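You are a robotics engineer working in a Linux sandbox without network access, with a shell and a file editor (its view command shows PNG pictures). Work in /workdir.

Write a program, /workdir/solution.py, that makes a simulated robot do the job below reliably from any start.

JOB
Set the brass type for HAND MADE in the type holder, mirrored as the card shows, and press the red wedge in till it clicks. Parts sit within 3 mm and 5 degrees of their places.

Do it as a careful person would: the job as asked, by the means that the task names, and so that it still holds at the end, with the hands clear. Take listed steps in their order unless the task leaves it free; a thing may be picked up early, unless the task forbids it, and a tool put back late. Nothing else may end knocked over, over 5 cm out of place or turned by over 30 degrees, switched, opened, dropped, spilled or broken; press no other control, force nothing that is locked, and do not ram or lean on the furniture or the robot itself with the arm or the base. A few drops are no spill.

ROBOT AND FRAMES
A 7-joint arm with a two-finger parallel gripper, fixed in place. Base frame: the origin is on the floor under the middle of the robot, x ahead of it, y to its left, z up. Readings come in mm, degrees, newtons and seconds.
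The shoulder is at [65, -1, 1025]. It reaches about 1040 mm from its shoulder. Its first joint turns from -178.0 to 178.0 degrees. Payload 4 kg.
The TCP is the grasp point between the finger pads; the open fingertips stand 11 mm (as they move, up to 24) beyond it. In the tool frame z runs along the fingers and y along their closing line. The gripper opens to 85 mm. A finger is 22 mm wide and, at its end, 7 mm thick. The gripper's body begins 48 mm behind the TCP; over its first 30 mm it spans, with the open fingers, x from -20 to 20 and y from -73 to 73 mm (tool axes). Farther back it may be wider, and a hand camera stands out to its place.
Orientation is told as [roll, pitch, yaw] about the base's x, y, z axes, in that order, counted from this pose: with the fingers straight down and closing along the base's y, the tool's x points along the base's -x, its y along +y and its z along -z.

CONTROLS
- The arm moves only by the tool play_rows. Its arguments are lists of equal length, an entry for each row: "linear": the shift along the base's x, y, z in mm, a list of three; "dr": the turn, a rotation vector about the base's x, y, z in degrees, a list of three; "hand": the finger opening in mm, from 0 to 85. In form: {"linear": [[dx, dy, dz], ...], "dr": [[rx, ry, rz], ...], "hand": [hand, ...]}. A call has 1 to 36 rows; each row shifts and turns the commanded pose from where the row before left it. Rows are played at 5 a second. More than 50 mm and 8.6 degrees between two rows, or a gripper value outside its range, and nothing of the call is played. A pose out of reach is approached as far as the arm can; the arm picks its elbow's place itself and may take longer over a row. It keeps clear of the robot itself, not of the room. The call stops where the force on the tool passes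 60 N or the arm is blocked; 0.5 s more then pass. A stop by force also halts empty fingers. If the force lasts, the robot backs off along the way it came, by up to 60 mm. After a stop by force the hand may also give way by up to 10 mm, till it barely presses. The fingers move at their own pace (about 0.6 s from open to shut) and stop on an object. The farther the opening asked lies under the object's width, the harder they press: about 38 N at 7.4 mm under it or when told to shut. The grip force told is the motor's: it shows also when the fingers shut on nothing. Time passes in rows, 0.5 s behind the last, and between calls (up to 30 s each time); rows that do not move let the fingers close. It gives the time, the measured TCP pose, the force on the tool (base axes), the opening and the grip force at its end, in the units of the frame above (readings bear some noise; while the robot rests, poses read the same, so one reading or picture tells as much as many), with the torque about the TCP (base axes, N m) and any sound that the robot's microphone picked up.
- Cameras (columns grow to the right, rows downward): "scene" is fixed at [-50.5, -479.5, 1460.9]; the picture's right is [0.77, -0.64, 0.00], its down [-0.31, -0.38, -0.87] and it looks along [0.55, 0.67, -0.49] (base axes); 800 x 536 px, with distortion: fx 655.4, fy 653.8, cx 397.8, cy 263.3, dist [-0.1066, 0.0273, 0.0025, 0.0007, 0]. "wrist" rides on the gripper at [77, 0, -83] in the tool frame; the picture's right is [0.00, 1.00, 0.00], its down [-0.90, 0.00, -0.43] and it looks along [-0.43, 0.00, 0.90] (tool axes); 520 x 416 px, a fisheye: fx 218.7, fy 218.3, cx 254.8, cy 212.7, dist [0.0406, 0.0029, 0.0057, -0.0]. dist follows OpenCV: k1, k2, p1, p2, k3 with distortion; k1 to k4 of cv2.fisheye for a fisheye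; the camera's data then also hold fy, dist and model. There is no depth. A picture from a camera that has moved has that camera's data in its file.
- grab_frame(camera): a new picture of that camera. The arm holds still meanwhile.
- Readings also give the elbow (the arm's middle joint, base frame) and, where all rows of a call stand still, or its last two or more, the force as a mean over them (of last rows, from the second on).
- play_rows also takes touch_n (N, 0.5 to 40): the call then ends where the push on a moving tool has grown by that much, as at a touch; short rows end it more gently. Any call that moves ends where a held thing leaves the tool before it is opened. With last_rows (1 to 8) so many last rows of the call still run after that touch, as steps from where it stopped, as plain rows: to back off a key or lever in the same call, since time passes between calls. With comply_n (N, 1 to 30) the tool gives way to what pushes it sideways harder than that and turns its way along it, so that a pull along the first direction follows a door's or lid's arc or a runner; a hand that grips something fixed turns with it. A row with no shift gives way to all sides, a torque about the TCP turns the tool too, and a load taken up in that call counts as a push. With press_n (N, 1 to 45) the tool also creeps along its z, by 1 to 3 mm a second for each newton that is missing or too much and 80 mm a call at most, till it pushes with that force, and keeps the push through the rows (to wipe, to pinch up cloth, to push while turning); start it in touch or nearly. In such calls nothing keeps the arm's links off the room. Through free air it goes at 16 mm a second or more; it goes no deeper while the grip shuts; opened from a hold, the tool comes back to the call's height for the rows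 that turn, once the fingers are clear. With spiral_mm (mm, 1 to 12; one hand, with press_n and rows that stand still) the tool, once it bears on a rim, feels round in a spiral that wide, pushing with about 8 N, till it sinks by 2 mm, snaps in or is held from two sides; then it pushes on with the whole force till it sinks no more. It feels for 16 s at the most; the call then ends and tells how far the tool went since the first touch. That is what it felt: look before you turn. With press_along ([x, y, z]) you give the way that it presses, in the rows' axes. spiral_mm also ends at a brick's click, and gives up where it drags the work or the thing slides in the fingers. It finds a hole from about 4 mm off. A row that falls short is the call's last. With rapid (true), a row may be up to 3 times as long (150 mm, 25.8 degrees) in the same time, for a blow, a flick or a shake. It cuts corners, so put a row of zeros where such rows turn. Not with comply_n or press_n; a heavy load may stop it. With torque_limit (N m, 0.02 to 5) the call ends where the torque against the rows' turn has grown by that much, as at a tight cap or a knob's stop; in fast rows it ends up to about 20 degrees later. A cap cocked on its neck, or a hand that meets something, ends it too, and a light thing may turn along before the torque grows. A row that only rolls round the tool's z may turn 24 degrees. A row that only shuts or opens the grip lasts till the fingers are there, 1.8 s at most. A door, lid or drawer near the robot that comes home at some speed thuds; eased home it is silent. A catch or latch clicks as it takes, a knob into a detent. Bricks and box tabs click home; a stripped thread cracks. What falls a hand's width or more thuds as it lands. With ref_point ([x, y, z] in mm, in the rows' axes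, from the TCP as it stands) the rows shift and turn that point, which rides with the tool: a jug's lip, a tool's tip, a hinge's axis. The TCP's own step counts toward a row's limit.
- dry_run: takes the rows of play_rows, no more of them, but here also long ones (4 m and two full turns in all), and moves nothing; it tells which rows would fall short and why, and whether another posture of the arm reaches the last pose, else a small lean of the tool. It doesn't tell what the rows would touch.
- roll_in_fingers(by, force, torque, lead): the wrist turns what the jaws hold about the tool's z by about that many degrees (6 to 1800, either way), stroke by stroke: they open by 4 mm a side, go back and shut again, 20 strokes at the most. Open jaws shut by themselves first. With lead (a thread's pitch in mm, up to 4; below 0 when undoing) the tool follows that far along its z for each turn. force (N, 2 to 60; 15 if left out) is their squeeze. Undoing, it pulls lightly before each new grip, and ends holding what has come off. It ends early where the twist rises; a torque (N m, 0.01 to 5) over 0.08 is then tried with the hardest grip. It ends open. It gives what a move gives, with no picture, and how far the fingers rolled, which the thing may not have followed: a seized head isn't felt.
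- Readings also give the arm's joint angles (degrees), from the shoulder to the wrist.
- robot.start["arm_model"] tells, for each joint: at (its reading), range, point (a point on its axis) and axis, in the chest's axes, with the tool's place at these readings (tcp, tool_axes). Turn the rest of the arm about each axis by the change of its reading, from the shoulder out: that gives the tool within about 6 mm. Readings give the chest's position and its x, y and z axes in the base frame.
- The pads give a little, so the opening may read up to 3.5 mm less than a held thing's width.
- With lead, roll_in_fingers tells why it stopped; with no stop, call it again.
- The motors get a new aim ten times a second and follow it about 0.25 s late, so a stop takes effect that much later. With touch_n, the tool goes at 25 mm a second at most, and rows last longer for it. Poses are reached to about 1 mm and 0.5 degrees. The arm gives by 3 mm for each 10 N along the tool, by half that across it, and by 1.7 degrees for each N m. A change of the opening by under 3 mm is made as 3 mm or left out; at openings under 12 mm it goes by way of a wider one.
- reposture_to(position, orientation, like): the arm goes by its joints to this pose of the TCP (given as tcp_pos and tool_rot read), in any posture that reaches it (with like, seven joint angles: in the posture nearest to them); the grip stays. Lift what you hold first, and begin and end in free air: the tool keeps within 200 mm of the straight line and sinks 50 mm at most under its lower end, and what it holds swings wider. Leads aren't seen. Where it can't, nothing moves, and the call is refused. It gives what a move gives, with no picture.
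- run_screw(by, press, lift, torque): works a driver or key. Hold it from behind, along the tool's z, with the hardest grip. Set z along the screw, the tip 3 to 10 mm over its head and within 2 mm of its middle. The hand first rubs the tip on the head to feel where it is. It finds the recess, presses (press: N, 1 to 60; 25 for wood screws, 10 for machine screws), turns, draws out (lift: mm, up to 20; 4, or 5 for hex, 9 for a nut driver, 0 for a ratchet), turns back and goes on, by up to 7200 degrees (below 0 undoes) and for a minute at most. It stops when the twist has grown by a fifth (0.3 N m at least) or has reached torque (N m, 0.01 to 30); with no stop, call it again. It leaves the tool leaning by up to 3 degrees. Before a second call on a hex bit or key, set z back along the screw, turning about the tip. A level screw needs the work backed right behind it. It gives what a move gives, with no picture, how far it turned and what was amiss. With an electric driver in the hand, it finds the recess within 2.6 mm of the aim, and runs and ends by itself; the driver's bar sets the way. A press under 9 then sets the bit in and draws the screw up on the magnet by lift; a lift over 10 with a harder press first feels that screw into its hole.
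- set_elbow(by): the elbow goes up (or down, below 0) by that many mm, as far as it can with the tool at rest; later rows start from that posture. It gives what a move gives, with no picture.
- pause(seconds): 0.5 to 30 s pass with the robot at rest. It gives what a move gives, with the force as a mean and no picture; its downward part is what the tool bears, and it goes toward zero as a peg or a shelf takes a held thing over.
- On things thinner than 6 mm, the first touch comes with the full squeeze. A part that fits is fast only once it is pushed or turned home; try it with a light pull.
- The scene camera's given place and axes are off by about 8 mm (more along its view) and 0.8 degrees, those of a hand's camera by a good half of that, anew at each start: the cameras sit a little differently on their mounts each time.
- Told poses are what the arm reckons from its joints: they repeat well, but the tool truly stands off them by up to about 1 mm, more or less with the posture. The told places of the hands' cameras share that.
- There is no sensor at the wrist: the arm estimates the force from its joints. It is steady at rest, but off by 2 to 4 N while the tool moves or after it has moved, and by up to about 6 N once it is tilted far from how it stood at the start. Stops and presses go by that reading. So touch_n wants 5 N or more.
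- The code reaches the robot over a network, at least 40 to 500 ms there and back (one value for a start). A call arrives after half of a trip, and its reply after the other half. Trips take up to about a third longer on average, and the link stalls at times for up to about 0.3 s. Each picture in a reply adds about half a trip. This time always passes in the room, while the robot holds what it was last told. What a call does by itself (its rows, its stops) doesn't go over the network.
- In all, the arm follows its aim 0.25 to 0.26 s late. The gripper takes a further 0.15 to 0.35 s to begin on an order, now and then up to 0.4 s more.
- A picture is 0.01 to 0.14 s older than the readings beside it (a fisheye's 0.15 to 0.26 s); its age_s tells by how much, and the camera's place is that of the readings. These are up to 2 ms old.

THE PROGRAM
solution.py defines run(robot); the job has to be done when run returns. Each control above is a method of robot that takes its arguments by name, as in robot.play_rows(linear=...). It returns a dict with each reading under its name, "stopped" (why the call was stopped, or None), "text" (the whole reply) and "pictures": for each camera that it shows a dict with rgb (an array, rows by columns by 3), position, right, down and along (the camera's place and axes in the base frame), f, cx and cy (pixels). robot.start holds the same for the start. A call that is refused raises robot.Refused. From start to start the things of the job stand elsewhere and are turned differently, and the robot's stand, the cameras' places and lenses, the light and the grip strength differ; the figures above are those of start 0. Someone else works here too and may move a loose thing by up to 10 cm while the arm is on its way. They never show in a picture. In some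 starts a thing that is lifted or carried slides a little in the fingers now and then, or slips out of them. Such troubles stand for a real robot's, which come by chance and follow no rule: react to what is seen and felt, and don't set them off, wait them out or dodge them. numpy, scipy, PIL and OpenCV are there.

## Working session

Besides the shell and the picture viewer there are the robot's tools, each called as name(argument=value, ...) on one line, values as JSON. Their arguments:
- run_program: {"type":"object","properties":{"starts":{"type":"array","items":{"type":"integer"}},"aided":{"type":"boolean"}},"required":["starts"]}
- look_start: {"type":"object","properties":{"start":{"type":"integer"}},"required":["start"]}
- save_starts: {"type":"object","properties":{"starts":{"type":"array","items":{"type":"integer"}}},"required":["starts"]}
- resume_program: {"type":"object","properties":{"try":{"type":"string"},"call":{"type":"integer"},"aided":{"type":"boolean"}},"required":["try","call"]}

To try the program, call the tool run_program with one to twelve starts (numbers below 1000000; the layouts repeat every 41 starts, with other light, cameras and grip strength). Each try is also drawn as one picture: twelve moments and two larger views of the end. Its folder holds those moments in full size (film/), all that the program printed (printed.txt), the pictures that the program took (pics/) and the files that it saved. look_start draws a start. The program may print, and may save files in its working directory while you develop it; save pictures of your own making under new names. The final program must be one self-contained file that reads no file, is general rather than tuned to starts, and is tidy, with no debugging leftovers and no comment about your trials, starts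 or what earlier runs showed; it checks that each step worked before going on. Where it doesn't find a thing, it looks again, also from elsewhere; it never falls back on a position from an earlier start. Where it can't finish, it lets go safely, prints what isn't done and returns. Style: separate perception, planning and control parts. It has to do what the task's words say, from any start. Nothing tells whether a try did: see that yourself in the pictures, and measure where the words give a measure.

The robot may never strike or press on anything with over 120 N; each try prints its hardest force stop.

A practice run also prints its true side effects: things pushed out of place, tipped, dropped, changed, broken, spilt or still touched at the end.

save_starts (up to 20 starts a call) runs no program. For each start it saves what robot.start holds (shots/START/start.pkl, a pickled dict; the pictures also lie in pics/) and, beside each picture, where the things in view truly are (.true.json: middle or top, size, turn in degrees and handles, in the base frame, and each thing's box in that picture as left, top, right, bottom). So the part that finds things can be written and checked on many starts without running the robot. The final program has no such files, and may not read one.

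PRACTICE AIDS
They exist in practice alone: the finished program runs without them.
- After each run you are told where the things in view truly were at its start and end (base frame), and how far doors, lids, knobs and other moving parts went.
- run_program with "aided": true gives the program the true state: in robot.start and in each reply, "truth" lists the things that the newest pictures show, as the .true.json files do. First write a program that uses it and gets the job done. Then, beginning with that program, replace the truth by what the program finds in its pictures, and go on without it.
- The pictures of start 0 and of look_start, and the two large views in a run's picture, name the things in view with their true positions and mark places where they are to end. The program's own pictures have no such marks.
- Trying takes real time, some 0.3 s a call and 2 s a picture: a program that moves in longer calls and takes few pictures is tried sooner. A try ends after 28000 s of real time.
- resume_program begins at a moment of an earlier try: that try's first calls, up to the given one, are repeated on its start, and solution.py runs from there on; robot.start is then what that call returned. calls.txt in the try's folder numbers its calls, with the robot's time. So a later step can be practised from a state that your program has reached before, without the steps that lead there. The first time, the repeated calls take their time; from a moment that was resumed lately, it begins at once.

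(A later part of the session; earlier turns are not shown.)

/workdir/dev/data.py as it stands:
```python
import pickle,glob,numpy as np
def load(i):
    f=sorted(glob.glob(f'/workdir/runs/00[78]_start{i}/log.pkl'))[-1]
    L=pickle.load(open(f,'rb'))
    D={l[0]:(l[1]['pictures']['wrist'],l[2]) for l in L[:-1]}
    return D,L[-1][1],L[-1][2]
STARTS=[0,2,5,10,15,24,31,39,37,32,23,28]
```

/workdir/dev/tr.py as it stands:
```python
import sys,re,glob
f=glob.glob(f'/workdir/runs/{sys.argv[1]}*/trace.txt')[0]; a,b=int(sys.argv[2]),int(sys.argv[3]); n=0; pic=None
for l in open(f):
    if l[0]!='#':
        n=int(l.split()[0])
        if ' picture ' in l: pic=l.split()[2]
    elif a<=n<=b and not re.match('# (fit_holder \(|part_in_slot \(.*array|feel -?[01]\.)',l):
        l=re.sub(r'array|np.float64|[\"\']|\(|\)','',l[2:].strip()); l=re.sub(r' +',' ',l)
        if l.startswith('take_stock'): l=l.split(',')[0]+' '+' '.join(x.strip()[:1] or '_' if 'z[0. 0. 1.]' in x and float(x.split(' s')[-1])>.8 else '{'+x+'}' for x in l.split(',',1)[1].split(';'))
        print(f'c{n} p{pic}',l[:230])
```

```bash
cd /workdir && cat src/e_plan.py
```

```text
# ============================================================================
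# Planning
# ============================================================================

def turn_between(a, b):
    """The turn from one pose of the tool to another: a swing about the vertical and a tilt (rotation vector)."""
    swing = tool_yaw(b) - tool_yaw(a)
    return swing, Rotation.from_matrix(turn("z", -swing) @ b.R @ a.R.T).as_rotvec(degrees=True)


def between(a, b, share):
    swing, tilt = turn_between(a, b)
    tilted = Rotation.from_rotvec(share * tilt, degrees=True).as_matrix()
    return Pose(a.p + share * (b.p - a.p), turn("z", share * swing) @ tilted @ a.R)


def way_through(poses, step, turn_step):
    """Poses at most a step apart, on straight lines through the given ones (without the first)."""
    way = []
    for a, b in zip(poses, poses[1:]):
        swing, tilt = turn_between(a, b)
        count = int(np.ceil(max(np.linalg.norm(b.p - a.p) / step, np.linalg.norm([swing, *tilt]) / turn_step, 1)))
        way += [between(a, b, k / count) for k in range(1, count + 1)]
    return way


def rows_along(way, hand):
    pairs = list(zip(way, way[1:]))
    return {"linear": [(b.p - a.p).tolist() for a, b in pairs],
            "dr": [Rotation.from_matrix(b.R @ a.R.T).as_rotvec(degrees=True).tolist() for a, b in pairs],
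            "hand": [float(hand)] * len(pairs)}


def gap_between(a, b):
    """How unlike two poses are; a degree counts as about a millimetre."""
    return np.linalg.norm(a.p - b.p) + 40 * np.linalg.norm(a.R - b.R)


def nearest_on(way, pose):
    """The pose on a way that the tool has got to."""
    choices = []
    for a, b in zip(way, way[1:]):
        line = b.p - a.p
        share = np.clip((pose.p - a.p) @ line / (line @ line + 1e-9), 0, 1)
        turned = Rotation.from_matrix(b.R @ a.R.T).as_rotvec() * share
        choices.append(Pose(a.p + share * line, Rotation.from_rotvec(turned).as_matrix() @ a.R))
    best = min(choices, key=lambda choice: gap_between(choice, pose))
    return best if gap_between(best, pose) < 5 else pose


# ---------------------------------------------------------------- room for the hand

SURVEY_HEIGHT = SHOULDER[2] + 190   # of the camera while the bench's height isn't known
CRUISE = 92.0           # height of the TCP over the bench at which a held part clears the set type
GRIP_HEIGHT = 7.5       # of the fingertips over the foot of a part that goes into the slot
TIP_PITCH = 50.0        # a part is tipped up from this pitch to 90 degrees less


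def raised(tool, bench):
    return Pose(at_height(tool.p, max(tool.p[2], bench + CRUISE)), tool.R)


def in_reach(tool):
    return WRIST_NEAREST < np.linalg.norm(tool.out(WRIST_ON_TOOL) - SHOULDER) < WRIST_REACH and abs(wrist_turn(tool)) < 155


def in_work_area(point):
    return 250 < apart(point, SHOULDER) < 760


def across(holder):
    """The heading across the holder that points more toward the robot."""
    return azimuth(holder.p) + 180 + wrap(holder.yaw + 90 - azimuth(holder.p), 180)


def viewpoint(eye, yaw=None, pitch=0.0):
    """The tool with its camera at a point, leant outward as far as the arm's reach demands."""
    tool = tool_at(eye, azimuth(eye) + 180 if yaw is None else yaw, pitch)
    for lean in range(0, 35, 5):
        R = Rotation.from_rotvec(heading(azimuth(eye) - 90) * lean, degrees=True).as_matrix() @ tool.R
        leant = Pose(eye - R @ CAMERA_ON_TOOL, R)
        if in_reach(leant):
            break
    return leant


@lru_cache(None)
def hand_points(opening):
    """Points all over the two pads, and over the rest of the hand, in the tool's frame."""
    def block(xs, ys, zs, step):
        axes = [np.linspace(a, b, int(abs(b - a) / step) + 2) for a, b in (xs, ys, zs)]
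        points = np.stack(np.meshgrid(*axes), -1).reshape(-1, 3)
        return np.vstack([points, points * [1, -1, 1]])

    inner, tip, half = opening / 2, fingertip(opening), FINGER_WIDTH / 2
    pads = block((-half, half), (inner, inner + 7.5), (tip, tip - 19), 6)
    rest = [block((-14, 14), (inner, inner + 17), (tip - 19, tip - 38), 10),
            block((-20, 20), (inner, inner + 36), (tip - 38, -48), 14),
            block((-38, 38), (0, 45), (-72, -160), 22),
            block((58, 93), (0, 25), (-70, -105), 12),
            block((-35, -55), (0, 25), (-75, -115), 14)]
    return pads, np.vstack(rest)


def room(points, scene, without):
    """The distance of points from the holder and from all parts but one."""
    boxes = [(Pose(part.middle, part.pose.R), [WIDTH[part.kind], DEPTH, part.height])
             for part in scene.row + scene.loose if part is not without]
    below = scene.holder.shifted(-HOLDER_HEIGHT / 2 * UP)
    boxes.append((below, [HOLDER_LENGTH, HOLDER_WIDTH, HOLDER_HEIGHT]))
    boxes.append((below.shifted(below.R[:, 0] * HANDLE_END / 2), [HANDLE_END, 30.0, 30.0]))
    return np.min([np.linalg.norm(np.maximum(np.abs(pose.into(points)) - np.array(size) / 2, 0), axis=-1)
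                   for pose, size in boxes], 0)


def clutter_room(tool, scene):
    """How far the hand's low parts are from the clutter, which leans or stands back from its near edge."""
    points = tool.out(np.vstack(hand_points(AJAR)))
    height = points[:, 2] - scene.bench
    nearer = points - 0.4 * height[:, None] * heading(azimuth(tool.p))
    return scene.ground.from_clutter(nearer[height < CARD_HEIGHT + 8]).min(initial=100.0) - scene.keep_off


def detour(start, goal, scene):
    """A pose to pass on the way, nearer to the robot, if the straight way would brush the card."""
    def least_room(via):
        return min(clutter_room(pose, scene) for pose in way_through([start, *via, goal], 25.0, 20.0))

    middle = between(start, goal, 0.5)
    choices = [[]] + [[middle.shifted(-pull * heading(azimuth(middle.p)))] for pull in (40, 80, 120)]
    enough = min(0.0, clutter_room(start, scene), clutter_room(goal, scene)) - 3.0
    return next((via for via in choices if least_room(via) > enough), max(choices, key=least_room))


def hand_room(tool, scene, without, opening=AJAR):
    """The hand's least distance from things; all of it but the pads is to keep 4 mm more."""
    if any(gap_between(tool, pose) < 6.0 for pose in scene.blocked):
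        return 0.0
    pads, rest = (tool.out(points) for points in hand_points(opening))
    at_rim = pads[np.abs(scene.over_tray(pads) - 3) < 7]
    over_floor = rest[:, 2] - scene.bench - TRAY_RIM * (scene.over_tray(rest) > -10)
    return min(room(pads, scene, without).min(), room(rest, scene, without).min() - 4, clutter_room(tool, scene),
               at_rim[:, 2].min(initial=np.inf) - scene.bench - TRAY_RIM + 2, over_floor.min() - 2)


def free_spots(scene, part):
    """Places to put a part down, on the tray or on wood that is surely the bench; the handiest first."""
    borne = [scene.tray.out(rectangle(TRAY_LENGTH, TRAY_WIDTH, 0)), scene.tray.out(rectangle(TRAY_LENGTH + 170, 110, 0)),
             scene.holder.out(rectangle(HOLDER_LENGTH, HOLDER_WIDTH, 0)), part.middle + circle(12, 0)]
    spots = scene.tray.out(grid(span(520, 13), span(260, 13)).reshape(-1, 3))
    spots = spots[Delaunay(np.vstack(borne)[:, :2]).find_simplex(spots[:, :2]) >= 0]
    inside = scene.over_tray(spots)
    on_wood = (inside < -28) & (scene.ground.from_clutter(spots) > 40)
    spots[:, 2] = np.where(on_wood, scene.bench, scene.bench + TRAY_FLOOR)
    spots = spots[(on_wood | (inside > 32)) & (room(spots + 10 * UP, scene, part) > 28)]

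    def cost(spot):
        return apart(spot, part.middle) + 150 * (scene.over_tray(spot) < 0) + 4 * max(apart(spot, SHOULDER) - 630, 0)

    return sorted((spot for spot in spots if 330 < apart(spot, SHOULDER) < 720), key=cost)


# ---------------------------------------------------------------- grasps and moves

@dataclass(frozen=True)
class Move:
    """A part, the tool's pose in the part's frame, and where the part is to rest (None: in the slot)."""
    part: Part
    grasp: Pose
    goal: Pose = None
    dragged: bool = False

    @property
    def pick(self):
        return self.part.pose @ self.grasp

    def drop(self, scene):
        return (self.goal or slot_place(scene, self.part.kind)) @ self.grasp

    def way(self, scene):
        drop = self.drop(scene)
        above = raised(self.pick, scene.bench)
        return [above, self.pick, above, raised(drop, scene.bench), drop]


def snug_place(scene, kind):
    """The pose of the next part in the slot, with no gap in the row."""
    before = sum(WIDTH[part.kind] for part in scene.row)
    return scene.holder @ Pose.level([SLOT_LENGTH / 2 - before - WIDTH[kind] / 2, 0, -SLOT_DEPTH], 0)


def slot_place(scene, kind):
    """Where the next part is lowered: a block a little way from the row, the wedge amid what is left."""
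    x = (scene.row_end() - SLOT_LENGTH / 2) / 2 if kind == WEDGE else scene.row_end() - WIDTH[kind] / 2 - 3.0
    return scene.holder @ Pose.level([x, 0, -SLOT_DEPTH], 0)


def pad_outline(tool, length=0.0):
    """The corners of the shut pads' end, and the points that far up their edges."""
    half, tip = FINGER_WIDTH / 2, fingertip(DEPTH)
    return tool.out([[x, 0, z] for x in (-half, half) for z in (tip, tip - length)])


def slot_moves(scene, part, spare=0.0):
    """Straight into the slot. The pads take the part across it and stay clear of the row."""
    height = GRIP_HEIGHT + (4.0 if scene.over_slot(part.middle) else 0.0)
    as_read = 180 if part.kind != WEDGE and part.pose.R[:, 1] @ heading(azimuth(part.middle)) < 0 else 0
    moves = []
    for half_turn in (0, 180) if part.kind in TWO_WAY else (0,):
        turned = replace(part, pose=part.pose @ Pose.level(np.zeros(3), half_turn))
        for yaw in (0, 180):
            for pitch in (0, -6, 6, -12, 12):
                tool = tool_at(np.zeros(3), yaw, pitch)
                pads = pad_outline(tool, BODY_HEIGHT - height)
                grasp = tool.shifted([WIDTH[part.kind] / 2 - 1.0 - pads[:, 0].max(), 0, height - pads[:, 2].min()])
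                cost = 30 * abs(pitch) + abs(wrist_turn(turned.pose @ grasp) - 60) + (half_turn != as_read)
                moves.append((cost, Move(turned, grasp)))
    for _, move in sorted(moves, key=lambda pair: pair[0]):
        if all(map(in_reach, move.way(scene))) and hand_room(move.pick, scene, part) > 0.8 + spare:
            yield move


def rising_sides(part):
    """The level directions of which one has to come to the top to bring a fallen part nearer to standing."""
    if part.pose.R[2, 2] > -0.5:
        return [bearing(part.pose.R[:, 2])]
    return [part.pose.yaw, part.pose.yaw + 180]


def lean_headings(scene, spot):
    """Where the hand may lean at a spot: along the bench and a little toward the robot, best away from the holder."""
    side = 1 if wrap(azimuth(spot) - azimuth(scene.holder.p)) > 0 else -1
    return [azimuth(spot) + side * angle for angle in (112, 135, -112, -135)]


def tip_moves(scene, part, spots, spare=0.0):
    """A quarter turn about the line between the pads, which stands a lying part up."""
    for side in rising_sides(part):
        if not 92 < abs(wrap(side - azimuth(part.middle))) < 150:
            continue
        foot = Pose.level(at_height(part.middle, part.floor), side)
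        foot = foot.shifted(foot.R[:, 0] * foot.into(part.corners)[:, 0].min())
        tool = tool_at(np.zeros(3), 0, TIP_PITCH)
        pads = pad_outline(tool)
        pick = foot @ tool.shifted([pads[:, 0].max() - pads[:, 0].min() + 2.2, 0, 1.5] - pads[pads[:, 2].argmin()])
        if not in_reach(raised(pick, scene.bench)) or hand_room(pick, scene, part) < 2.0 + spare:
            continue
        for spot in spots:
            for lean in lean_headings(scene, spot):
                R = turn("z", lean + 180) @ turn("y", -90) @ turn("z", -side) @ part.pose.R
                goal = replace(part, pose=Pose(spot, R)).moved_to(spot)
                move = Move(part, part.pose.inverse() @ pick, goal.pose)
                if all(map(in_reach, move.way(scene))) and hand_room(move.drop(scene), scene, part) > 2.0 + spare:
                    yield move


def top_grasps(scene, part):
    """Deep grasps from above, in the part's frame; the least tilted and least crowded first."""
    level = [k for k in range(3) if abs(part.pose.R[2, k]) < 0.7 and (k < 2 or part.kind != WEDGE)]
    middle = part.body
    floor = max(part.floor, scene.holder.p[2] - 0.7) if scene.over_holder(middle) else part.floor
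    found = []
    for k, side, pitch, roll in product(level, (90, -90), (0, -10, 10, -20, 20, -30, 30), (0, -9, 9, -18, 18)):
        tool = Pose(np.zeros(3), turn("z", bearing(part.pose.R[:, k]) + side) @ turn("x", roll)) @ tool_at(np.zeros(3), 0, pitch)
        pads = pad_outline(tool)
        lowest = pads[:, 2].min() - (AJAR / 2 + 7.5) * abs(tool.R[2, 1])
        tool = tool.shifted(at_height(middle - pads.mean(0), floor + 2.0 - lowest))
        for aside in (0, -6, 6) if roll == 0 else (0,):
            grasp = tool.shifted(aside * np.cross(tool.R[:, 1], UP))
            if in_reach(raised(grasp, scene.bench)):
                gap = hand_room(grasp, scene, part)
                cost = abs(pitch) + 4 * abs(roll) + 3 * abs(aside) + 5 * (k == 2) + 20 * max(3 - gap, 0)
                found.append((cost, gap, part.pose.inverse() @ grasp))
    return [grasp for _, gap, grasp in sorted(found, key=lambda entry: entry[0]) if gap > 0.5]


def shift_moves(scene, part):
    """To a free spot, turned so that the part can go on from there."""
    grasps = top_grasps(scene, part)[:12]
    for spot in free_spots(scene, part) if grasps else []:
        if any(kind == part.kind and apart(spot, used) < 10 for kind, used in scene.used_spots):
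            continue
        if part.upright:
            turns = [0, scene.holder.yaw - part.pose.yaw]
        else:
            turns = [lean - side for lean in lean_headings(scene, spot) for side in rising_sides(part)]
        for degrees in turns:
            there = replace(part, pose=Pose(spot, turn("z", degrees) @ part.pose.R)).moved_to(spot)
            after = replace(scene, loose=[there if other is part else other for other in scene.loose])
            if not next(slot_moves(after, there, 2.5) if part.upright else tip_moves(after, there, [spot], 2.5), None):
                continue
            for grasp in grasps:
                move = Move(part, grasp, there.pose)
                if all(map(in_reach, move.way(scene))) and hand_room(move.drop(scene), scene, part) > 4.0:
                    yield move
                    break


def drag_moves(scene, part):
    """Under the shut fingertips out into the open, for a part that is too hemmed in to be gripped."""
    top = at_height(part.body, part.corners[:, 2].max() + fingertip(SHUT))
    outline = np.vstack([part.corners, (part.corners + part.middle) / 2])
    found = []
    for angle, length in product(range(0, 360, 30), (20, 35)):
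        steps = heading(angle) * np.linspace(0, length, 8)[:, None]
        rooms = [room(outline + step, scene, part).min() for step in steps]
        floors = {scene.spot_under(point)[2] for point in np.vstack([outline + step for step in steps[2:]])}
        if min(rooms) > min(rooms[0], 3.0) - 1.0 and rooms[-1] > rooms[0] + 4.0 and len(floors) == 1:
            found.append((rooms[-1], steps[-1]))
    for _, step in sorted(found, key=lambda entry: -entry[0]):
        tools = [tool_at(top + step * ahead, yaw) for ahead in (0.0, 0.1) for yaw in range(0, 360, 15)]
        gaps = [min(hand_room(tool.shifted(share * step), scene, part, SHUT) for share in (0, 0.5, 1))
                if in_reach(raised(tool, scene.bench)) else 0.0 for tool in tools]
        if max(gaps) > 0.5:
            yield Move(part, part.pose.inverse() @ tools[np.argmax(gaps)], part.pose.shifted(step), dragged=True)


def moves_for(scene, kind):
    """Moves that bring a part of a kind nearer to the slot, with the part they take; the most direct first."""
    parts = sorted((part for part in scene.loose if part.kind == kind),
                   key=lambda part: (not scene.over_holder(part.middle), apart(part.middle, SHOULDER)))
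    for scene in (scene, replace(scene, keep_off=-25.0)):
        for part in parts:
            direct = slot_moves(scene, part) if part.upright else tip_moves(scene, part, free_spots(scene, part))
            yield from ((part, move) for move in chain(direct, shift_moves(scene, part), drag_moves(scene, part)))


def holder_viewpoint(scene, tool):
    """The tool near a pose over the slot, shifted so that its camera sees the holder's end ahead of it."""
    ahead = np.sign(np.cross(tool.R[:, 1], UP) @ scene.holder.R[:, 0])
    x, _, height = scene.holder.into(tool.out(CAMERA_ON_TOOL))
    pitch = np.degrees(np.arcsin(tool.R[2, 0]))
    inside = np.clip(ahead * x + HOLDER_LENGTH / 2, 12, height * np.tan(np.radians(21 + pitch)) - 12)
    return tool.shifted(scene.holder.R[:, 0] * (ahead * (inside - HOLDER_LENGTH / 2) - x))
```

```bash
cd /workdir && cat src/g_job.py
```

```text
# ============================================================================
# The job
# ============================================================================

class Typesetter:
    MOST_SETBACKS, MOST_MOVES = 14, 60
    GOOD_FIT, FAIR_FIT = 0.7, 0.5

    def __init__(self, robot):
        self.arm = Arm(robot)
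        self.bench = self.scene = None
        self.taken_from = None          # the tool's pose when it took what it holds
        self.depth_readings = []        # the grip's readings across blocks
        self.blocked = []               # poses that the hand couldn't get down to
        self.moves, self.calibrated, self.locked = 0, False, False

    def run(self):
        for setbacks in range(self.MOST_SETBACKS):
            try:
                survey = self.survey(setbacks)
                if not self.calibrated:
                    self.calibrate(survey)
                self.take_stock(survey)
                while len(self.scene.row) < len(TEXT):
                    self.advance(TEXT[len(self.scene.row)])
                while not self.wedge_in_slot():
                    self.advance(WEDGE)
                self.press_wedge()
                self.check_result()
                print("The type is set and the wedge has clicked in.")
                break
            except (Trouble, ValueError, IndexError) as trouble:    # the latter: a picture that can't be read
                print(f"Setback: {trouble}.")
                self.let_go()
        else:
            done = TEXT[:len(self.scene.row)] if self.scene else ""
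            print(f"Not finished: of '{TEXT}', '{done}' is set; the wedge is {'' if self.locked else 'not '}locked.")
        with suppress(Trouble):
            self.rise()

    # ------------------------------------------------------------ getting about

    def travel(self, tool, hand=None):
        """Up to the cruising height, across, and down to a pose."""
        way = [self.arm.aim, tool]
        if self.bench is not None:
            way = [raised(pose, self.bench) for pose in way]
        if self.scene:
            way[1:1] = detour(*way, self.scene)
        if way[0].p[2] > self.arm.aim.p[2] + 5 and hand is not None and hand != self.arm.hand:
            self.arm.go(way[0])
        self.arm.go(*way, tool, hand=hand)

    def rise(self):
        """Straight up, then to where the hand is well clear of everything."""
        if self.bench is not None:
            radius = np.clip(apart(self.arm.aim.p, SHOULDER), 400, 480)
            self.travel(viewpoint(at_height(SHOULDER + radius * heading(azimuth(self.arm.aim.p)), self.bench + 310),
                                  tool_yaw(self.arm.aim)))

    def look_from(self, point, height=175.0, yaw=None):
        """A picture from a height over the bench, or from higher if the card is in the way."""
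        tools = [viewpoint(at_height(point, self.bench + z), yaw) for z in np.arange(height, 320, 20)]
        self.travel(next((tool for tool in tools if not self.scene or clutter_room(tool, self.scene) > 0), tools[-1]), AJAR)
        return self.arm.look()

    def let_go(self):
        """Puts back what the hand holds and opens it."""
        with suppress(Trouble):
            if self.arm.holding:
                self.travel(self.taken_from.shifted(25 * UP))
                self.arm.feel(self.taken_from.shifted(-6 * UP), 7.0, 2.0)
        with suppress(Trouble):
            self.arm.grip(max(self.arm.hand, AJAR))

    # ------------------------------------------------------------ finding things

    def survey(self, attempt):
        """Pictures of the whole work place; each attempt takes them from other places."""
        radius, offset = 530 + (0, -40, 40)[attempt % 3], (0, 7)[attempt % 2]
        self.rise()
        self.arm.untwist()
        views = []
        for angle in np.arange(86, 0, -21) + offset:
            eye = at_height(SHOULDER + radius * heading(angle), SURVEY_HEIGHT)
            self.travel(viewpoint(eye, angle - 90, 8), OPEN)
            views.append(self.arm.look())
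        return views

    def find_tray(self, survey):
        """The clearest pale rectangle of the tray's size that has brass on it."""
        spots = [spot for view in survey for spot in colour_spots(view, self.bench + 15, brass)]
        for tray in Chart(survey, self.bench + TRAY_FLOOR).plates(TRAY_LENGTH, TRAY_WIDTH):
            if in_work_area(tray.p) and sum(on_tray(tray, spot) for spot in spots) >= 3:
                return tray
        raise Trouble("the tray wasn't found")

    def find_holder(self, chart, tray):
        """Takes a closer look at each grey bar of the holder's size, from over the card's height."""
        guesses = chart.plates(HOLDER_LENGTH, HOLDER_WIDTH)
        if self.scene:
            guesses.insert(1, self.scene.holder)
        for guess in guesses:
            if in_work_area(guess.p) and not on_tray(tray, guess.p):
                guess = Pose(at_height(guess.p, self.bench + HOLDER_HEIGHT), guess.R)
                view = self.look_from(guess.p, 250, across(guess))
                holder = fit_holder(view, guess, 14.0)
                if holder:
                    return toward_handle(view, holder)
        raise Trouble("the holder wasn't found")

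    def calibrate(self, survey):
        """Finds how the camera sits on the hand, from the letters on the tray, and the bench's height."""
        self.bench = bench_height(survey)
        tray = self.find_tray(survey)
        views = self.look_around(tray)
        sightings = letter_sightings(views, tray)
        if len(sightings) < 20:
            raise Trouble("too few letters were read on the tray")
        mount, face_z, errors = calibrate_mount(views, sightings, tray.p[2] + FACE_HEIGHT)
        if np.percentile(errors, 75) > 0.7 or np.linalg.norm(mount.p) > 25:
            raise Trouble("the pictures of the tray don't agree")
        self.arm.mount, self.bench = mount, face_z - FACE_HEIGHT - TRAY_FLOOR
        for view in survey:
            view.seat(mount)
        rise = self.touch_holder(self.find_holder(Chart(survey, self.bench + 20), tray))
        self.arm.mount, _, _ = calibrate_mount(views, sightings, face_z + rise, z_known=True)
        self.bench += rise
        self.calibrated = True

    def look_around(self, tray):
        """Pictures of the tray with the hand turned several ways; the way down to it is felt."""
        stations = ((120, 0, 185), (60, -45, 225), (0, -70, 195), (0, 70, 225), (-60, 45, 190), (-120, 0, 200))
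        tools = [viewpoint(at_height(tray.out([along, 0, 0]), self.bench + height), azimuth(tray.p) + 180 + side)
                 for side, along, height in stations]
        above = viewpoint(at_height(tray.p, SURVEY_HEIGHT), tool_yaw(tools[0]))
        self.arm.go(above, hand=OPEN)
        if self.arm.feel(tools[0], 12.0, 8.0) > 5.0:
            self.arm.go(above)
            raise Trouble("the bench is higher than it looked")
        views = []
        for tool in tools:
            self.arm.go(tool)
            views.append(self.arm.look())
        return views

    def touch_holder(self, holder):
        """By how much the holder's top is felt higher than it was seen."""
        tools = [holder @ tool_at([0, 0, fingertip(AJAR)], yaw) for yaw in (0, 180)]
        tool = min(tools, key=lambda tool: abs(wrist_turn(tool)))
        self.travel(tool.shifted(32 * UP), AJAR)
        self.arm.feel(tool.shifted(-28 * UP), 8.0, 2.0)
        before = self.arm.pose.p[2]
        self.arm.push(-4 * UP)
        rise = self.arm.pose.p[2] - tool.p[2]
        if before - self.arm.pose.p[2] > 2.5 or abs(rise) > 22:
            raise Trouble("the holder wasn't felt where it was seen")
        return rise

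    def take_stock(self, survey):
        """Finds the tray, the holder, the row in it and all loose parts afresh."""
        for view in survey:
            view.seat(self.arm.mount)
        chart, tray = Chart(survey, self.bench + 20), self.find_tray(survey)
        holder = self.find_holder(chart, tray)
        self.scene = scene = Scene(self.bench, Ground(chart, tray, holder), tray, holder, [], [], self.blocked)
        over_holder = self.read_holder()
        over_tray = [self.look_from(scene.tray.out([x, 0, 0]), 190) for x in (-55, 55)]
        doubtful = []
        for view in over_tray:
            for spot in colour_spots(view, self.bench + 15, brass, 40.0):
                if scene.over_tray(spot) > 5 and not scene.knows(spot):
                    block = read_block(showing(over_tray, spot) or [view], scene.spot_under(spot))
                    if block.score > self.GOOD_FIT and (block.kind != BLANK or block.score > 0.85):
                        scene.loose.append(block)
                    else:
                        doubtful.append(spot)
        doubtful += [spot for view in over_holder for spot in colour_spots(view, scene.holder.p[2] + 8, brass, 40.0)
                     if scene.over_holder(spot, 5)]
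        astray = [spot for view in survey for spot in colour_spots(view, self.bench + 10, brass, 42.0)
                  if scene.over_tray(spot) < 15 and not scene.over_holder(spot, 15)]
        knobs = [spot for view in over_holder for spot in colour_spots(view, scene.holder.p[2] + 15, red, 40.0)
                 if scene.over_holder(spot, 5)]
        knobs += [spot for view in survey for spot in colour_spots(view, self.bench + 10, red, 42.0)]
        self.look_into(doubtful, lambda: (scene.wanting() or [BLANK])[0], 6)
        self.look_into(astray, lambda: (scene.wanting() or [None])[0], 6)
        self.look_into(knobs, lambda: None if any(part.kind == WEDGE for part in scene.loose) else WEDGE, 4)

    def read_holder(self):
        """Reads the row in the slot; returns the pictures."""
        scene = self.scene
        views = [self.look_from(scene.holder.out([x, 0, 0]), yaw=across(scene.holder)) for x in (40, -40)]
        for view in views:
            holder = fit_holder(view, scene.holder)
            if holder is None:
                raise Trouble("the holder isn't where it was")
            scene.holder = holder
        scene.row = read_row(views, scene.holder)
        return views

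    def look_into(self, spots, wanted, most):
        """Inspects spots that no known part explains, for the kind that wanted() names."""
        visited = []
        for spot in spots:
            new = not self.scene.knows(spot) and all(apart(spot, other) > 25 for other in visited)
            if new and wanted() and len(visited) < most and self.scene.may_be_part(spot):
                visited.append(spot)
                self.inspect(spot, wanted())

    def inspect(self, point, kind):
        """Looks at a place from three sides and notes the part there, if there is one."""
        scene = self.scene
        outward = azimuth(point)
        views = [self.look_from(point + 55 * heading(outward + side), yaw=outward + 180) for side in (0, 120, 240)]
        spot = scene.spot_under(point)
        part = read_wedge(views, spot) if kind == WEDGE else read_stray_block(views, spot, kind)
        part = refine(views, scene.settled(refine(views, part, rise=True)))
        if part.score < self.FAIR_FIT or scene.knows(part.middle) or not -3 < part.floor - self.bench < 55:
            return None
        scene.loose.append(part)
        return part

    # ------------------------------------------------------------ handling parts

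    def advance(self, kind):
        """Makes one move that brings a part of a kind to the slot or nearer to it."""
        self.moves += 1
        name = {BLANK: "blank", WEDGE: "wedge"}.get(kind, f"letter {kind}")
        if not any(part.kind == kind for part in self.scene.loose):
            raise Trouble(f"no {name} was found")
        options = islice(moves_for(self.scene, kind), 8 if self.moves <= self.MOST_MOVES else 0)
        part, move = next(((part, move) for part, move in options if self.arm.can_follow(move.way(self.scene))), (None, None))
        if move is None:
            raise Trouble(f"there is no way to take the {name}")
        move = self.drag(move, name) if move.dragged else self.pick(move, name)
        self.scene.forget(part)
        if move.goal:
            if not move.dragged:
                self.put_down(move, name)
            self.find_again(move, name)
        elif kind == WEDGE and self.arm.opening < np.median(self.depth_readings or [DEPTH]) - 0.55:
            self.arm.grip(AJAR)
            self.scene.loose.append(replace(move.part, pose=move.part.pose @ Pose.level(np.zeros(3), 90)))
        else:
            self.set_in_slot(move, name)

    def pick(self, move, name):
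        """Checks that the part is still there, and grips it. Returns the move as it was gripped."""
        self.travel(move.pick.shifted(40 * UP), AJAR)
        view = self.arm.look()
        part = refine([view], move.part)
        if part.kind == WEDGE and part.upright:
            part = replace(part, pose=Pose(part.pose.p, move.part.pose.R))
        if part.score < self.FAIR_FIT or apart(part.middle, move.part.middle) > 4.0:
            raise Trouble(f"the {name} isn't where it was")
        if any(15 < apart(spot, part.middle) < 40 and not self.scene.knows(spot)
               for spot in colour_spots(view, part.floor + 10, brass)):
            raise Trouble(f"something has come to lie beside the {name}")
        move = replace(move, part=part)
        self.arm.go(move.pick.shifted(28 * UP))
        short = self.arm.feel(move.pick)
        if short > 6.0:
            self.blocked.append(move.pick)
            raise Trouble(f"the fingers met something on their way to the {name}")
        self.arm.grip(SHUT)
        self.taken_from = self.arm.aim
        across = np.ptp(part.corners @ move.pick.R[:, 1])
        if not self.arm.holding or (move.goal is None and abs(self.arm.opening - across) > 1.6):
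            raise Trouble(f"the {name} wasn't gripped as planned")
        if move.goal is None and part.kind != WEDGE:
            self.depth_readings.append(self.arm.opening)
        return replace(move, grasp=part.pose.inverse() @ move.pick.shifted(short * UP))

    def put_down(self, move, name):
        """Sets the held part down by touch."""
        tool = move.drop(self.scene)
        self.travel(tool.shifted(20 * UP))
        short = self.arm.feel(tool.shifted(-9 * UP), 7.0, 2.0)
        if not 2.0 < short < 22.0 or not self.arm.holding:
            raise Trouble(f"the {name} couldn't be put down")
        self.arm.grip(AJAR)

    def drag(self, move, name):
        """Bears on a part with the shut fingertips and draws it along."""
        self.travel(move.pick.shifted(20 * UP), SHUT)
        touched = 2.0 < self.arm.feel(move.pick.shifted(-8 * UP), 7.0, 2.0) < 14.0
        if touched:
            self.arm.push(move.goal.p - move.part.pose.p - 1.0 * UP)
        self.arm.go(raised(self.arm.aim, self.bench))
        if not touched:
            self.blocked.append(move.pick)
            raise Trouble(f"the {name} wasn't felt under the fingers")
        return move

    def find_again(self, move, name):
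        """Looks how a part rests after a move."""
        expected = replace(move.part, pose=move.goal)
        self.scene.used_spots.append((expected.kind, expected.middle))
        part = self.inspect(expected.middle, move.part.kind)
        if part is None:
            raise Trouble(f"the {name} isn't where it was put")
        if part.kind == WEDGE and part.upright and expected.upright:
            self.scene.loose[-1] = replace(part, pose=Pose(part.pose.p, move.goal.R))

    def check_holder(self, tool):
        """Measures the holder anew from about a pose over it, and if need be from higher up."""
        for lift in (0, 30):
            self.travel(holder_viewpoint(self.scene, tool.shifted(lift * UP)))
            holder = fit_holder(self.arm.look(), self.scene.holder)
            if holder:
                self.scene.move_holder(holder)
                return holder
        raise Trouble("the holder isn't where it was")

    def set_in_slot(self, move, name):
        """Lowers the held part into the slot, slides it up to the row and checks it there."""
        scene, kind = self.scene, move.part.kind
        holder = self.check_holder(raised(move.drop(scene), self.bench))
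        spare = max(SLOT_DEPTH + 1.0 - pad_outline(move.grasp)[:, 2].min(), 0.0)
        for offset in ([0, 0, 0], [-1.2, 0, 0], [0, 1.2, 0], [0, -1.2, 0]):
            tool = move.drop(scene).shifted(holder.R @ offset + spare * UP)
            self.arm.go(raised(self.arm.aim, scene.bench), raised(tool, scene.bench))
            if self.arm.feel(tool, 11.0, 3.0) < 5.0:
                break
        else:
            raise Trouble(f"the {name} doesn't go into the slot")
        if not self.arm.holding:
            raise Trouble(f"the {name} slipped out over the slot")
        place = snug_place(scene, kind)
        if kind != WEDGE:
            way = place.into(self.arm.aim.p)[0] - move.grasp.p[0]
            self.arm.push(holder.R[:, 0] * (2.0 - way) + (self.arm.pose.p[2] - self.arm.aim.p[2]) * UP)
        self.arm.grip(AJAR)
        view = self.look_from(place.p, yaw=tool_yaw(tool))
        found = part_in_slot(view, place, kind)
        if found is None:
            raise Trouble(f"the {name} doesn't sit in its place")
        (scene.loose if kind == WEDGE else scene.row).append(found)

    def wedge_in_slot(self):
        place = snug_place(self.scene, WEDGE)
        return next((part for part in self.scene.loose if part.kind == WEDGE and part.upright
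                     and apart(part.pose.p, place.p) < 4.0 and part.floor < place.p[2] + 6.0), None)

    def press_wedge(self):
        """Presses on the knob with the shut fingers, harder and harder, until the catch is heard."""
        if self.locked:
            return
        top = at_height(self.wedge_in_slot().pose.p, self.scene.holder.p[2] - SLOT_DEPTH + KNOB_TOP + fingertip(SHUT))
        tool = min((tool_at(top, self.scene.holder.yaw + yaw) for yaw in (0, 180)), key=lambda tool: abs(wrist_turn(tool) - 60))
        self.travel(tool.shifted(15 * UP), SHUT)
        clicks, rest = self.arm.clicks, self.arm.force[2]
        if self.arm.feel(tool.shifted(-8 * UP), 7.0, 2.0) < 5.0:
            raise Trouble("the wedge wasn't felt under the fingers")
        while self.arm.clicks == clicks and self.arm.force[2] - rest < 50 and self.arm.aim.p[2] > top[2] - 45:
            if self.arm.push(-3 * UP):
                break
        self.locked = self.arm.clicks > clicks or self.arm.pose.p[2] < top[2] + 0.3
        self.arm.go(tool.shifted(15 * UP))
        if not self.locked:
            raise Trouble("the wedge didn't click")

    def check_result(self):
        views = self.read_holder()
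        if len(self.scene.row) < len(TEXT) or not part_in_slot(views[-1], snug_place(self.scene, WEDGE), WEDGE):
            raise Trouble("the last look doesn't show the finished row")


def run(robot):
    Typesetter(robot).run()
```

```bash
cd /workdir && cat dev/t11.py dev/lib.py dev/inject.py dev/wrap.py dev/ed.py; ls runs | tail -30
```

```text
from lib import *
L,m,b=runlog('023_start20'); vs=[lv(L[k],m) for k in (61,62,63)]
p=read_stray_block(vs,np.array([266,321,b]),'D'); p=refine(vs,p); print(p.middle,p.pose.R.round(2),p.score)
v=lv(L[67],m)
for f in (0,180):
    q=replace(p,pose=p.pose@Pose.level(np.zeros(3),f))
    for it in range(3):
        w=Window(v,q.corners,3); q=fit_in([w],q); print(f,q.middle.round(1),q.pose.R[:,2].round(2),round(q.score,2),w.dullness)
    print('3 views',refine(vs,replace(p,pose=p.pose@Pose.level(np.zeros(3),f))).score)
import sys; sys.path.insert(0,'/workdir/dev')
import glob
exec(''.join(open(f).read() for f in sorted(glob.glob('/workdir/src/*.py'))))
from data import *; from mont import mont
def toolpose(r): return Pose(np.array(r['tcp_pos'],float),Rotation.from_euler('xyz',r['tool_rot'],degrees=True).as_matrix()@TOOL_DOWN)
def mk(d,mount=IDENTITY): return View(d[0],toolpose(d[1]),d[1]['grip_width'],mount)
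def tname(t): return t['name'].split()[1].upper() if 'letter' in t['name'] else ' '
import pickle
def runlog(run):
    f=glob.glob(f'/workdir/runs/{run}/log.pkl') or glob.glob(f'/workdir/runs/{run}*/log.pkl'); assert len(f)==1,f
    L=pickle.load(open(f[0],'rb'))
    return (L,IDENTITY,885.) if isinstance(L,list) else (L[0],Pose(L[1],L[2]),L[3])
def lv(e,mount=IDENTITY): return mk(e[1:],mount)


_pick=Typesetter.pick
_rng=[None]; _count=[0]
def _pick2(self,move,name):
    move=_pick(self,move,name)
    if _rng[0] is None: _rng[0]=np.random.default_rng(int(abs(self.arm.mount.p[0])*1e4))
    r=_rng[0]
    if _count[0]<4 and r.random()<0.45:
        _count[0]+=1
        arm=self.arm; goal=raised(move.drop(self.scene),self.bench)
        way=[arm.aim]+way_through([arm.aim,raised(arm.aim,self.bench),goal],26.,8.)[:34]; way+=[way[-1]]*2
        rows=rows_along(way,SHUT); n=len(rows['hand']); k=int(r.integers(1,n-1)) if r.random()<0.5 else max(n-int(r.integers(2,7)),1)
        rows['hand']=[0.0]*k+[32.0]*(n-k)
        arm.note(arm.robot.play_rows(**rows)); arm.aim=arm.pose; arm.hand=AJAR
        raise Trouble(f'INJECTED drop of {name} at {k}/{n}')
    return move
Typesetter.pick=_pick2


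_T=Typesetter
def _truth(sp,p,kind=None):
    c=[t for t in (sp.now or []) if 'centre' in t and 'size' in t and (kind is None or kind in t['name'])]
    return min(c,key=lambda t:apart(t['centre'],p)) if c else None
def run(robot):
    import traceback
    sp=Spy(robot); job=Typesetter(sp); job.MOST_SETBACKS=10; g=globals(); D=sp.f
    def dbg(*a): D.write('# '+' '.join(str(x) for x in a)+'\n'); D.flush()
    def fmt(p): return 'None' if p is None else f"{p.kind!r} {p.middle.round(1)} z{p.pose.R[:,2].round(1)} yaw{p.pose.yaw:.1f} fl{p.floor:.1f} s{p.score:.2f}"
    def hook(name,show,obj=None):
        f=getattr(obj,name) if obj else g[name]
        def w(*a,**k):
            r=f(*a,**k); dbg(name,show(r,*a,**k)); return r
        setattr(obj,name,w) if obj else g.__setitem__(name,w)
    hook('bench_height',lambda r,*a:round(r,1))
    hook('calibrate_mount',lambda r,*a,**k:(r[0].p.round(2),Rotation.from_matrix(r[0].R).as_rotvec(degrees=True).round(2),round(r[1],2),len(r[2]),np.percentile(r[2],[50,75,100]).round(2)))
    hook('fit_holder',lambda r,v,h,*a:None if r is None else (r.p.round(2),round(r.yaw,2),'moved',h.into(r.p).round(2)))
    hook('part_in_slot',lambda r,v,p,k:(k,None if r is None else (p.into(r.pose.p).round(1),round(r.score,2))))
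    hook('touch_holder',lambda r,*a:(round(r,2),round(job.bench+r,2)),job)
    hook('inspect',lambda r,p,k:(p.round(),k,fmt(r)),job)
    hook('take_stock',lambda r,*a:(len(job.scene.row),'; '.join(fmt(p) for p in job.scene.loose)),job)
    hook('pick',lambda r,m,n:(fmt(r.part),'d',(r.part.middle-m.part.middle).round(1),'slot' if r.goal is None else r.goal.p.round(),'pitch',round(np.degrees(np.arcsin(r.pick.R[2,0]))),'w',job.arm.opening),job)
    hook('feel',lambda r,*a:round(r,1),job.arm)
    hook('drag',lambda r,m,n:(fmt(r.part),(r.goal.p-r.part.pose.p).round()),job)
    if 'RESUME' in g:
        job.arm.mount=Pose(np.array(RESUME[0]),np.array(RESUME[1])); job.bench=RESUME[2]; job.calibrated=True; job.depth_readings=[16.9]
        if job.arm.opening>6 and sp.start['grip_force']>5: job.arm.hand=SHUT
        elif job.arm.opening<60: job.arm.hand=AJAR
    import builtins
    def pr(*a): builtins.print(f'[c{sp.n}]',*a); dbg('PRINT',*a)
    g['print']=pr
    try:
        job.run()
    finally:
        pickle.dump((LOG,job.arm.mount.p,job.arm.mount.R,job.bench,WAYS,SEEN),open('log.pkl','wb'))
def sub(p,old,new):
    p='/workdir/'+p; s=open(p).read(); assert s.count(old)==1,(p,old,s.count(old)); open(p,'w').write(s.replace(old,new))
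def cut(p,a,b,new):
    p='/workdir/'+p; s=open(p).read(); i=s.index(a); j=s.index(b,i) if b else len(s); open(p,'w').write(s[:i]+new+s[j:])
018_start11
018_start23
018_start31
018_start37
019_start11
019_start13
019_start28
019_start37
020_start37
021_start42
021_start47
021_start49
021_start55
021_start69
021_start71
021_start76
021_start77
022_start76
022_start85
022_start86
022_start89
022_start91
022_start94
022_start98
022_start99
023_start18
023_start19
023_start20
023_start21
024_start17
```

```bash
cd /workdir && python dev/show.py 023_start18 48,49,50 && cp pics/m.png pics/m18.png; python dev/tr.py 023_start18 0 400 2>/dev/null | grep -n -E "inspect|PRINT|take_stock" | cut -c1-260 | head -40; cat dev/crop.py dev/show.py
```

```text
7:c45 p19 inspect [279., 352., 895.], wedge, wedge [272.3 352.8 893.2] z[ 0.9 -0.4 0. ] yaw158.1 fl885.2 s0.93
8:c45 p19 take_stock 0 A [ D N A T E M K D H L { wedge [272.3 352.8 893.2] z[ 0.9 -0.4 0. ] yaw158.1 fl885.2 s0.93}
10:c68 p23 PRINT Setback: INJECTED drop of letter A at 2/6.
12:c96 p36 inspect [279., 350., 895.], wedge, wedge [272.2 352.8 893.2] z[ 0.9 -0.4 0. ] yaw158.1 fl885.2 s0.93
13:c96 p36 take_stock 1 [ A D N T A E M K D L { wedge [272.2 352.8 893.2] z[ 0.9 -0.4 0. ] yaw158.1 fl885.2 s0.93}
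14:c103 p37 PRINT Setback: INJECTED drop of letter A at 25/27.
16:c131 p50 inspect [425., 255., 929.], A, [424.2 253.1 921.2] z[0. 0. 1.] yaw66.0 fl911.2 s0.72
17:c137 p53 inspect [645., 221., 895.], A, T [656. 228.4 896.7] z[0. 0. 1.] yaw54.5 fl885.2 s0.64
18:c143 p56 inspect [279., 352., 895.], wedge, wedge [272.3 352.9 893.2] z[ 0.9 -0.4 0. ] yaw157.6 fl885.2 s0.93
19:c143 p56 take_stock 1 [ D N A T E M K D L { [424.2 253.1 921.2] z[0. 0. 1.] yaw66.0 fl911.2 s0.72} { T [656. 228.4 896.7] z[0. 0. 1.] yaw54.5 fl885.2 s0.64} { wedge [272.3 352.9 893.2] z[ 0.9 -0.4 0. ] yaw157.6 fl885.2 s0.93}
25:c159 p58 PRINT Setback: the letter A doesnt go into the slot.
28:c190 p71 inspect [426., 256., 929.], A, A [425.5 254.9 919.2] z[0.5 0.9 0. ] yaw-118.1 fl911.2 s0.67
29:c196 p74 inspect [279., 351., 895.], wedge, wedge [272.5 352.8 893.2] z[ 0.9 -0.4 0. ] yaw157.7 fl885.2 s0.93
30:c196 p74 take_stock 1 [ D N A T E M K D L { A [425.5 254.9 919.2] z[0.5 0.9 0. ] yaw-118.1 fl911.2 s0.67} { wedge [272.5 352.8 893.2] z[ 0.9 -0.4 0. ] yaw157.7 fl885.2 s0.93}
31:c202 p75 PRINT Setback: the letter A wasnt gripped as planned.
33:c231 p88 inspect [425., 257., 929.], A, [423.1 253.4 921.2] z[0. 0. 1.] yaw65.1 fl911.2 s0.71
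34:c237 p91 inspect [643., 235., 895.], A, None
35:c243 p94 inspect [282., 350., 895.], wedge, wedge [272.4 352.8 893.2] z[ 0.9 -0.4 0. ] yaw157.7 fl885.2 s0.93
36:c243 p94 take_stock 1 [ D N A T E M K D L { [423.1 253.4 921.2] z[0. 0. 1.] yaw65.1 fl911.2 s0.71} { wedge [272.4 352.8 893.2] z[ 0.9 -0.4 0. ] yaw157.7 fl885.2 s0.93}
42:c259 p96 PRINT Setback: the letter A doesnt go into the slot.
45:c290 p109 inspect [425., 257., 929.], A, A [424.5 255.3 919.2] z[0.5 0.9 0. ] yaw-118.6 fl911.2 s0.66
46:c296 p112 inspect [280., 350., 895.], wedge, wedge [272.5 352.7 893.2] z[ 0.9 -0.4 0. ] yaw157.8 fl885.2 s0.93
47:c296 p112 take_stock 1 [ D N A T E M K D L { A [424.5 255.3 919.2] z[0.5 0.9 0. ] yaw-118.6 fl911.2 s0.66} { wedge [272.5 352.7 893.2] z[ 0.9 -0.4 0. ] yaw157.8 fl885.2 s0.93}
48:c303 p113 PRINT Setback: INJECTED drop of letter A at 9/18.
50:c331 p126 inspect [268., 392., 895.], A, A [267.2 389.5 893.2] z[ 0.4 -0.9 0. ] yaw113.8 fl885.2 s0.88
51:c337 p129 inspect [280., 350., 895.], wedge, wedge [272.5 352.8 893.2] z[ 0.9 -0.4 0. ] yaw157.9 fl885.2 s0.93
52:c337 p129 take_stock 1 [ D N A T E K M D L { A [267.2 389.5 893.2] z[ 0.4 -0.9 0. ] yaw113.8 fl885.2 s0.88} { wedge [272.5 352.8 893.2] z[ 0.9 -0.4 0. ] yaw157.9 fl885.2 s0.93}
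55:c352 p133 inspect [188., 508., 898.], A, A [185.8 509.2 898.2] z[ 0.8 -0.6 0. ] yaw143.3 fl890.2 s0.92
58:c367 p137 inspect [188., 508., 902.], A, A [189. 508.6 901.7] z[0. 0. 1.] yaw-36.2 fl890.2 s0.88
60:c388 p141 PRINT Setback: INJECTED drop of letter N at 17/21.
# usage: crop.py run:pic:x,y,z ...   crops around a room point
from lib import *
ims=[]; cache={}
for a in sys.argv[1:]:
    run,pics,p=a.split(':'); p=np.array(p.split(','),float)
    if run not in cache: cache[run]=runlog(run)
    L,m,b=cache[run]
    for k in map(int,pics.split(',')):
        v=lv(L[k],m); uv=v.pixels(p); im=np.clip(v.rgb*max(110/v.level,1),0,255).astype(np.uint8)
        im=cv2.resize(cv2.getRectSubPix(im,(90,90),tuple(map(float,uv))),None,fx=3,fy=3,interpolation=cv2.INTER_CUBIC)
        cv2.putText(im,f'{run[-2:]}:{k}',(5,15),0,0.5,(0,255,255)); ims.append(im)
mont(ims,5,'/workdir/pics/m.png')
from lib import *
L=runlog(sys.argv[1])[0]
ks=[int(a) for a in sys.argv[2].split(',')]
crop=len(sys.argv)>3
ims=[]
for k in ks:
    im=L[k][1]['rgb']; g=110/np.median(im[:208]); im=np.clip(im*max(g,1),0,255).astype(np.uint8)
    im=cv2.resize(im[110:320,150:360],None,fx=2.4,fy=2.4,interpolation=cv2.INTER_CUBIC) if crop else im.copy()
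    cv2.putText(im,f'{k} {L[k][0]}',(5,15),0,0.5,(0,255,255)); ims.append(im)
mont(ims,3,'/workdir/pics/m.png')
```

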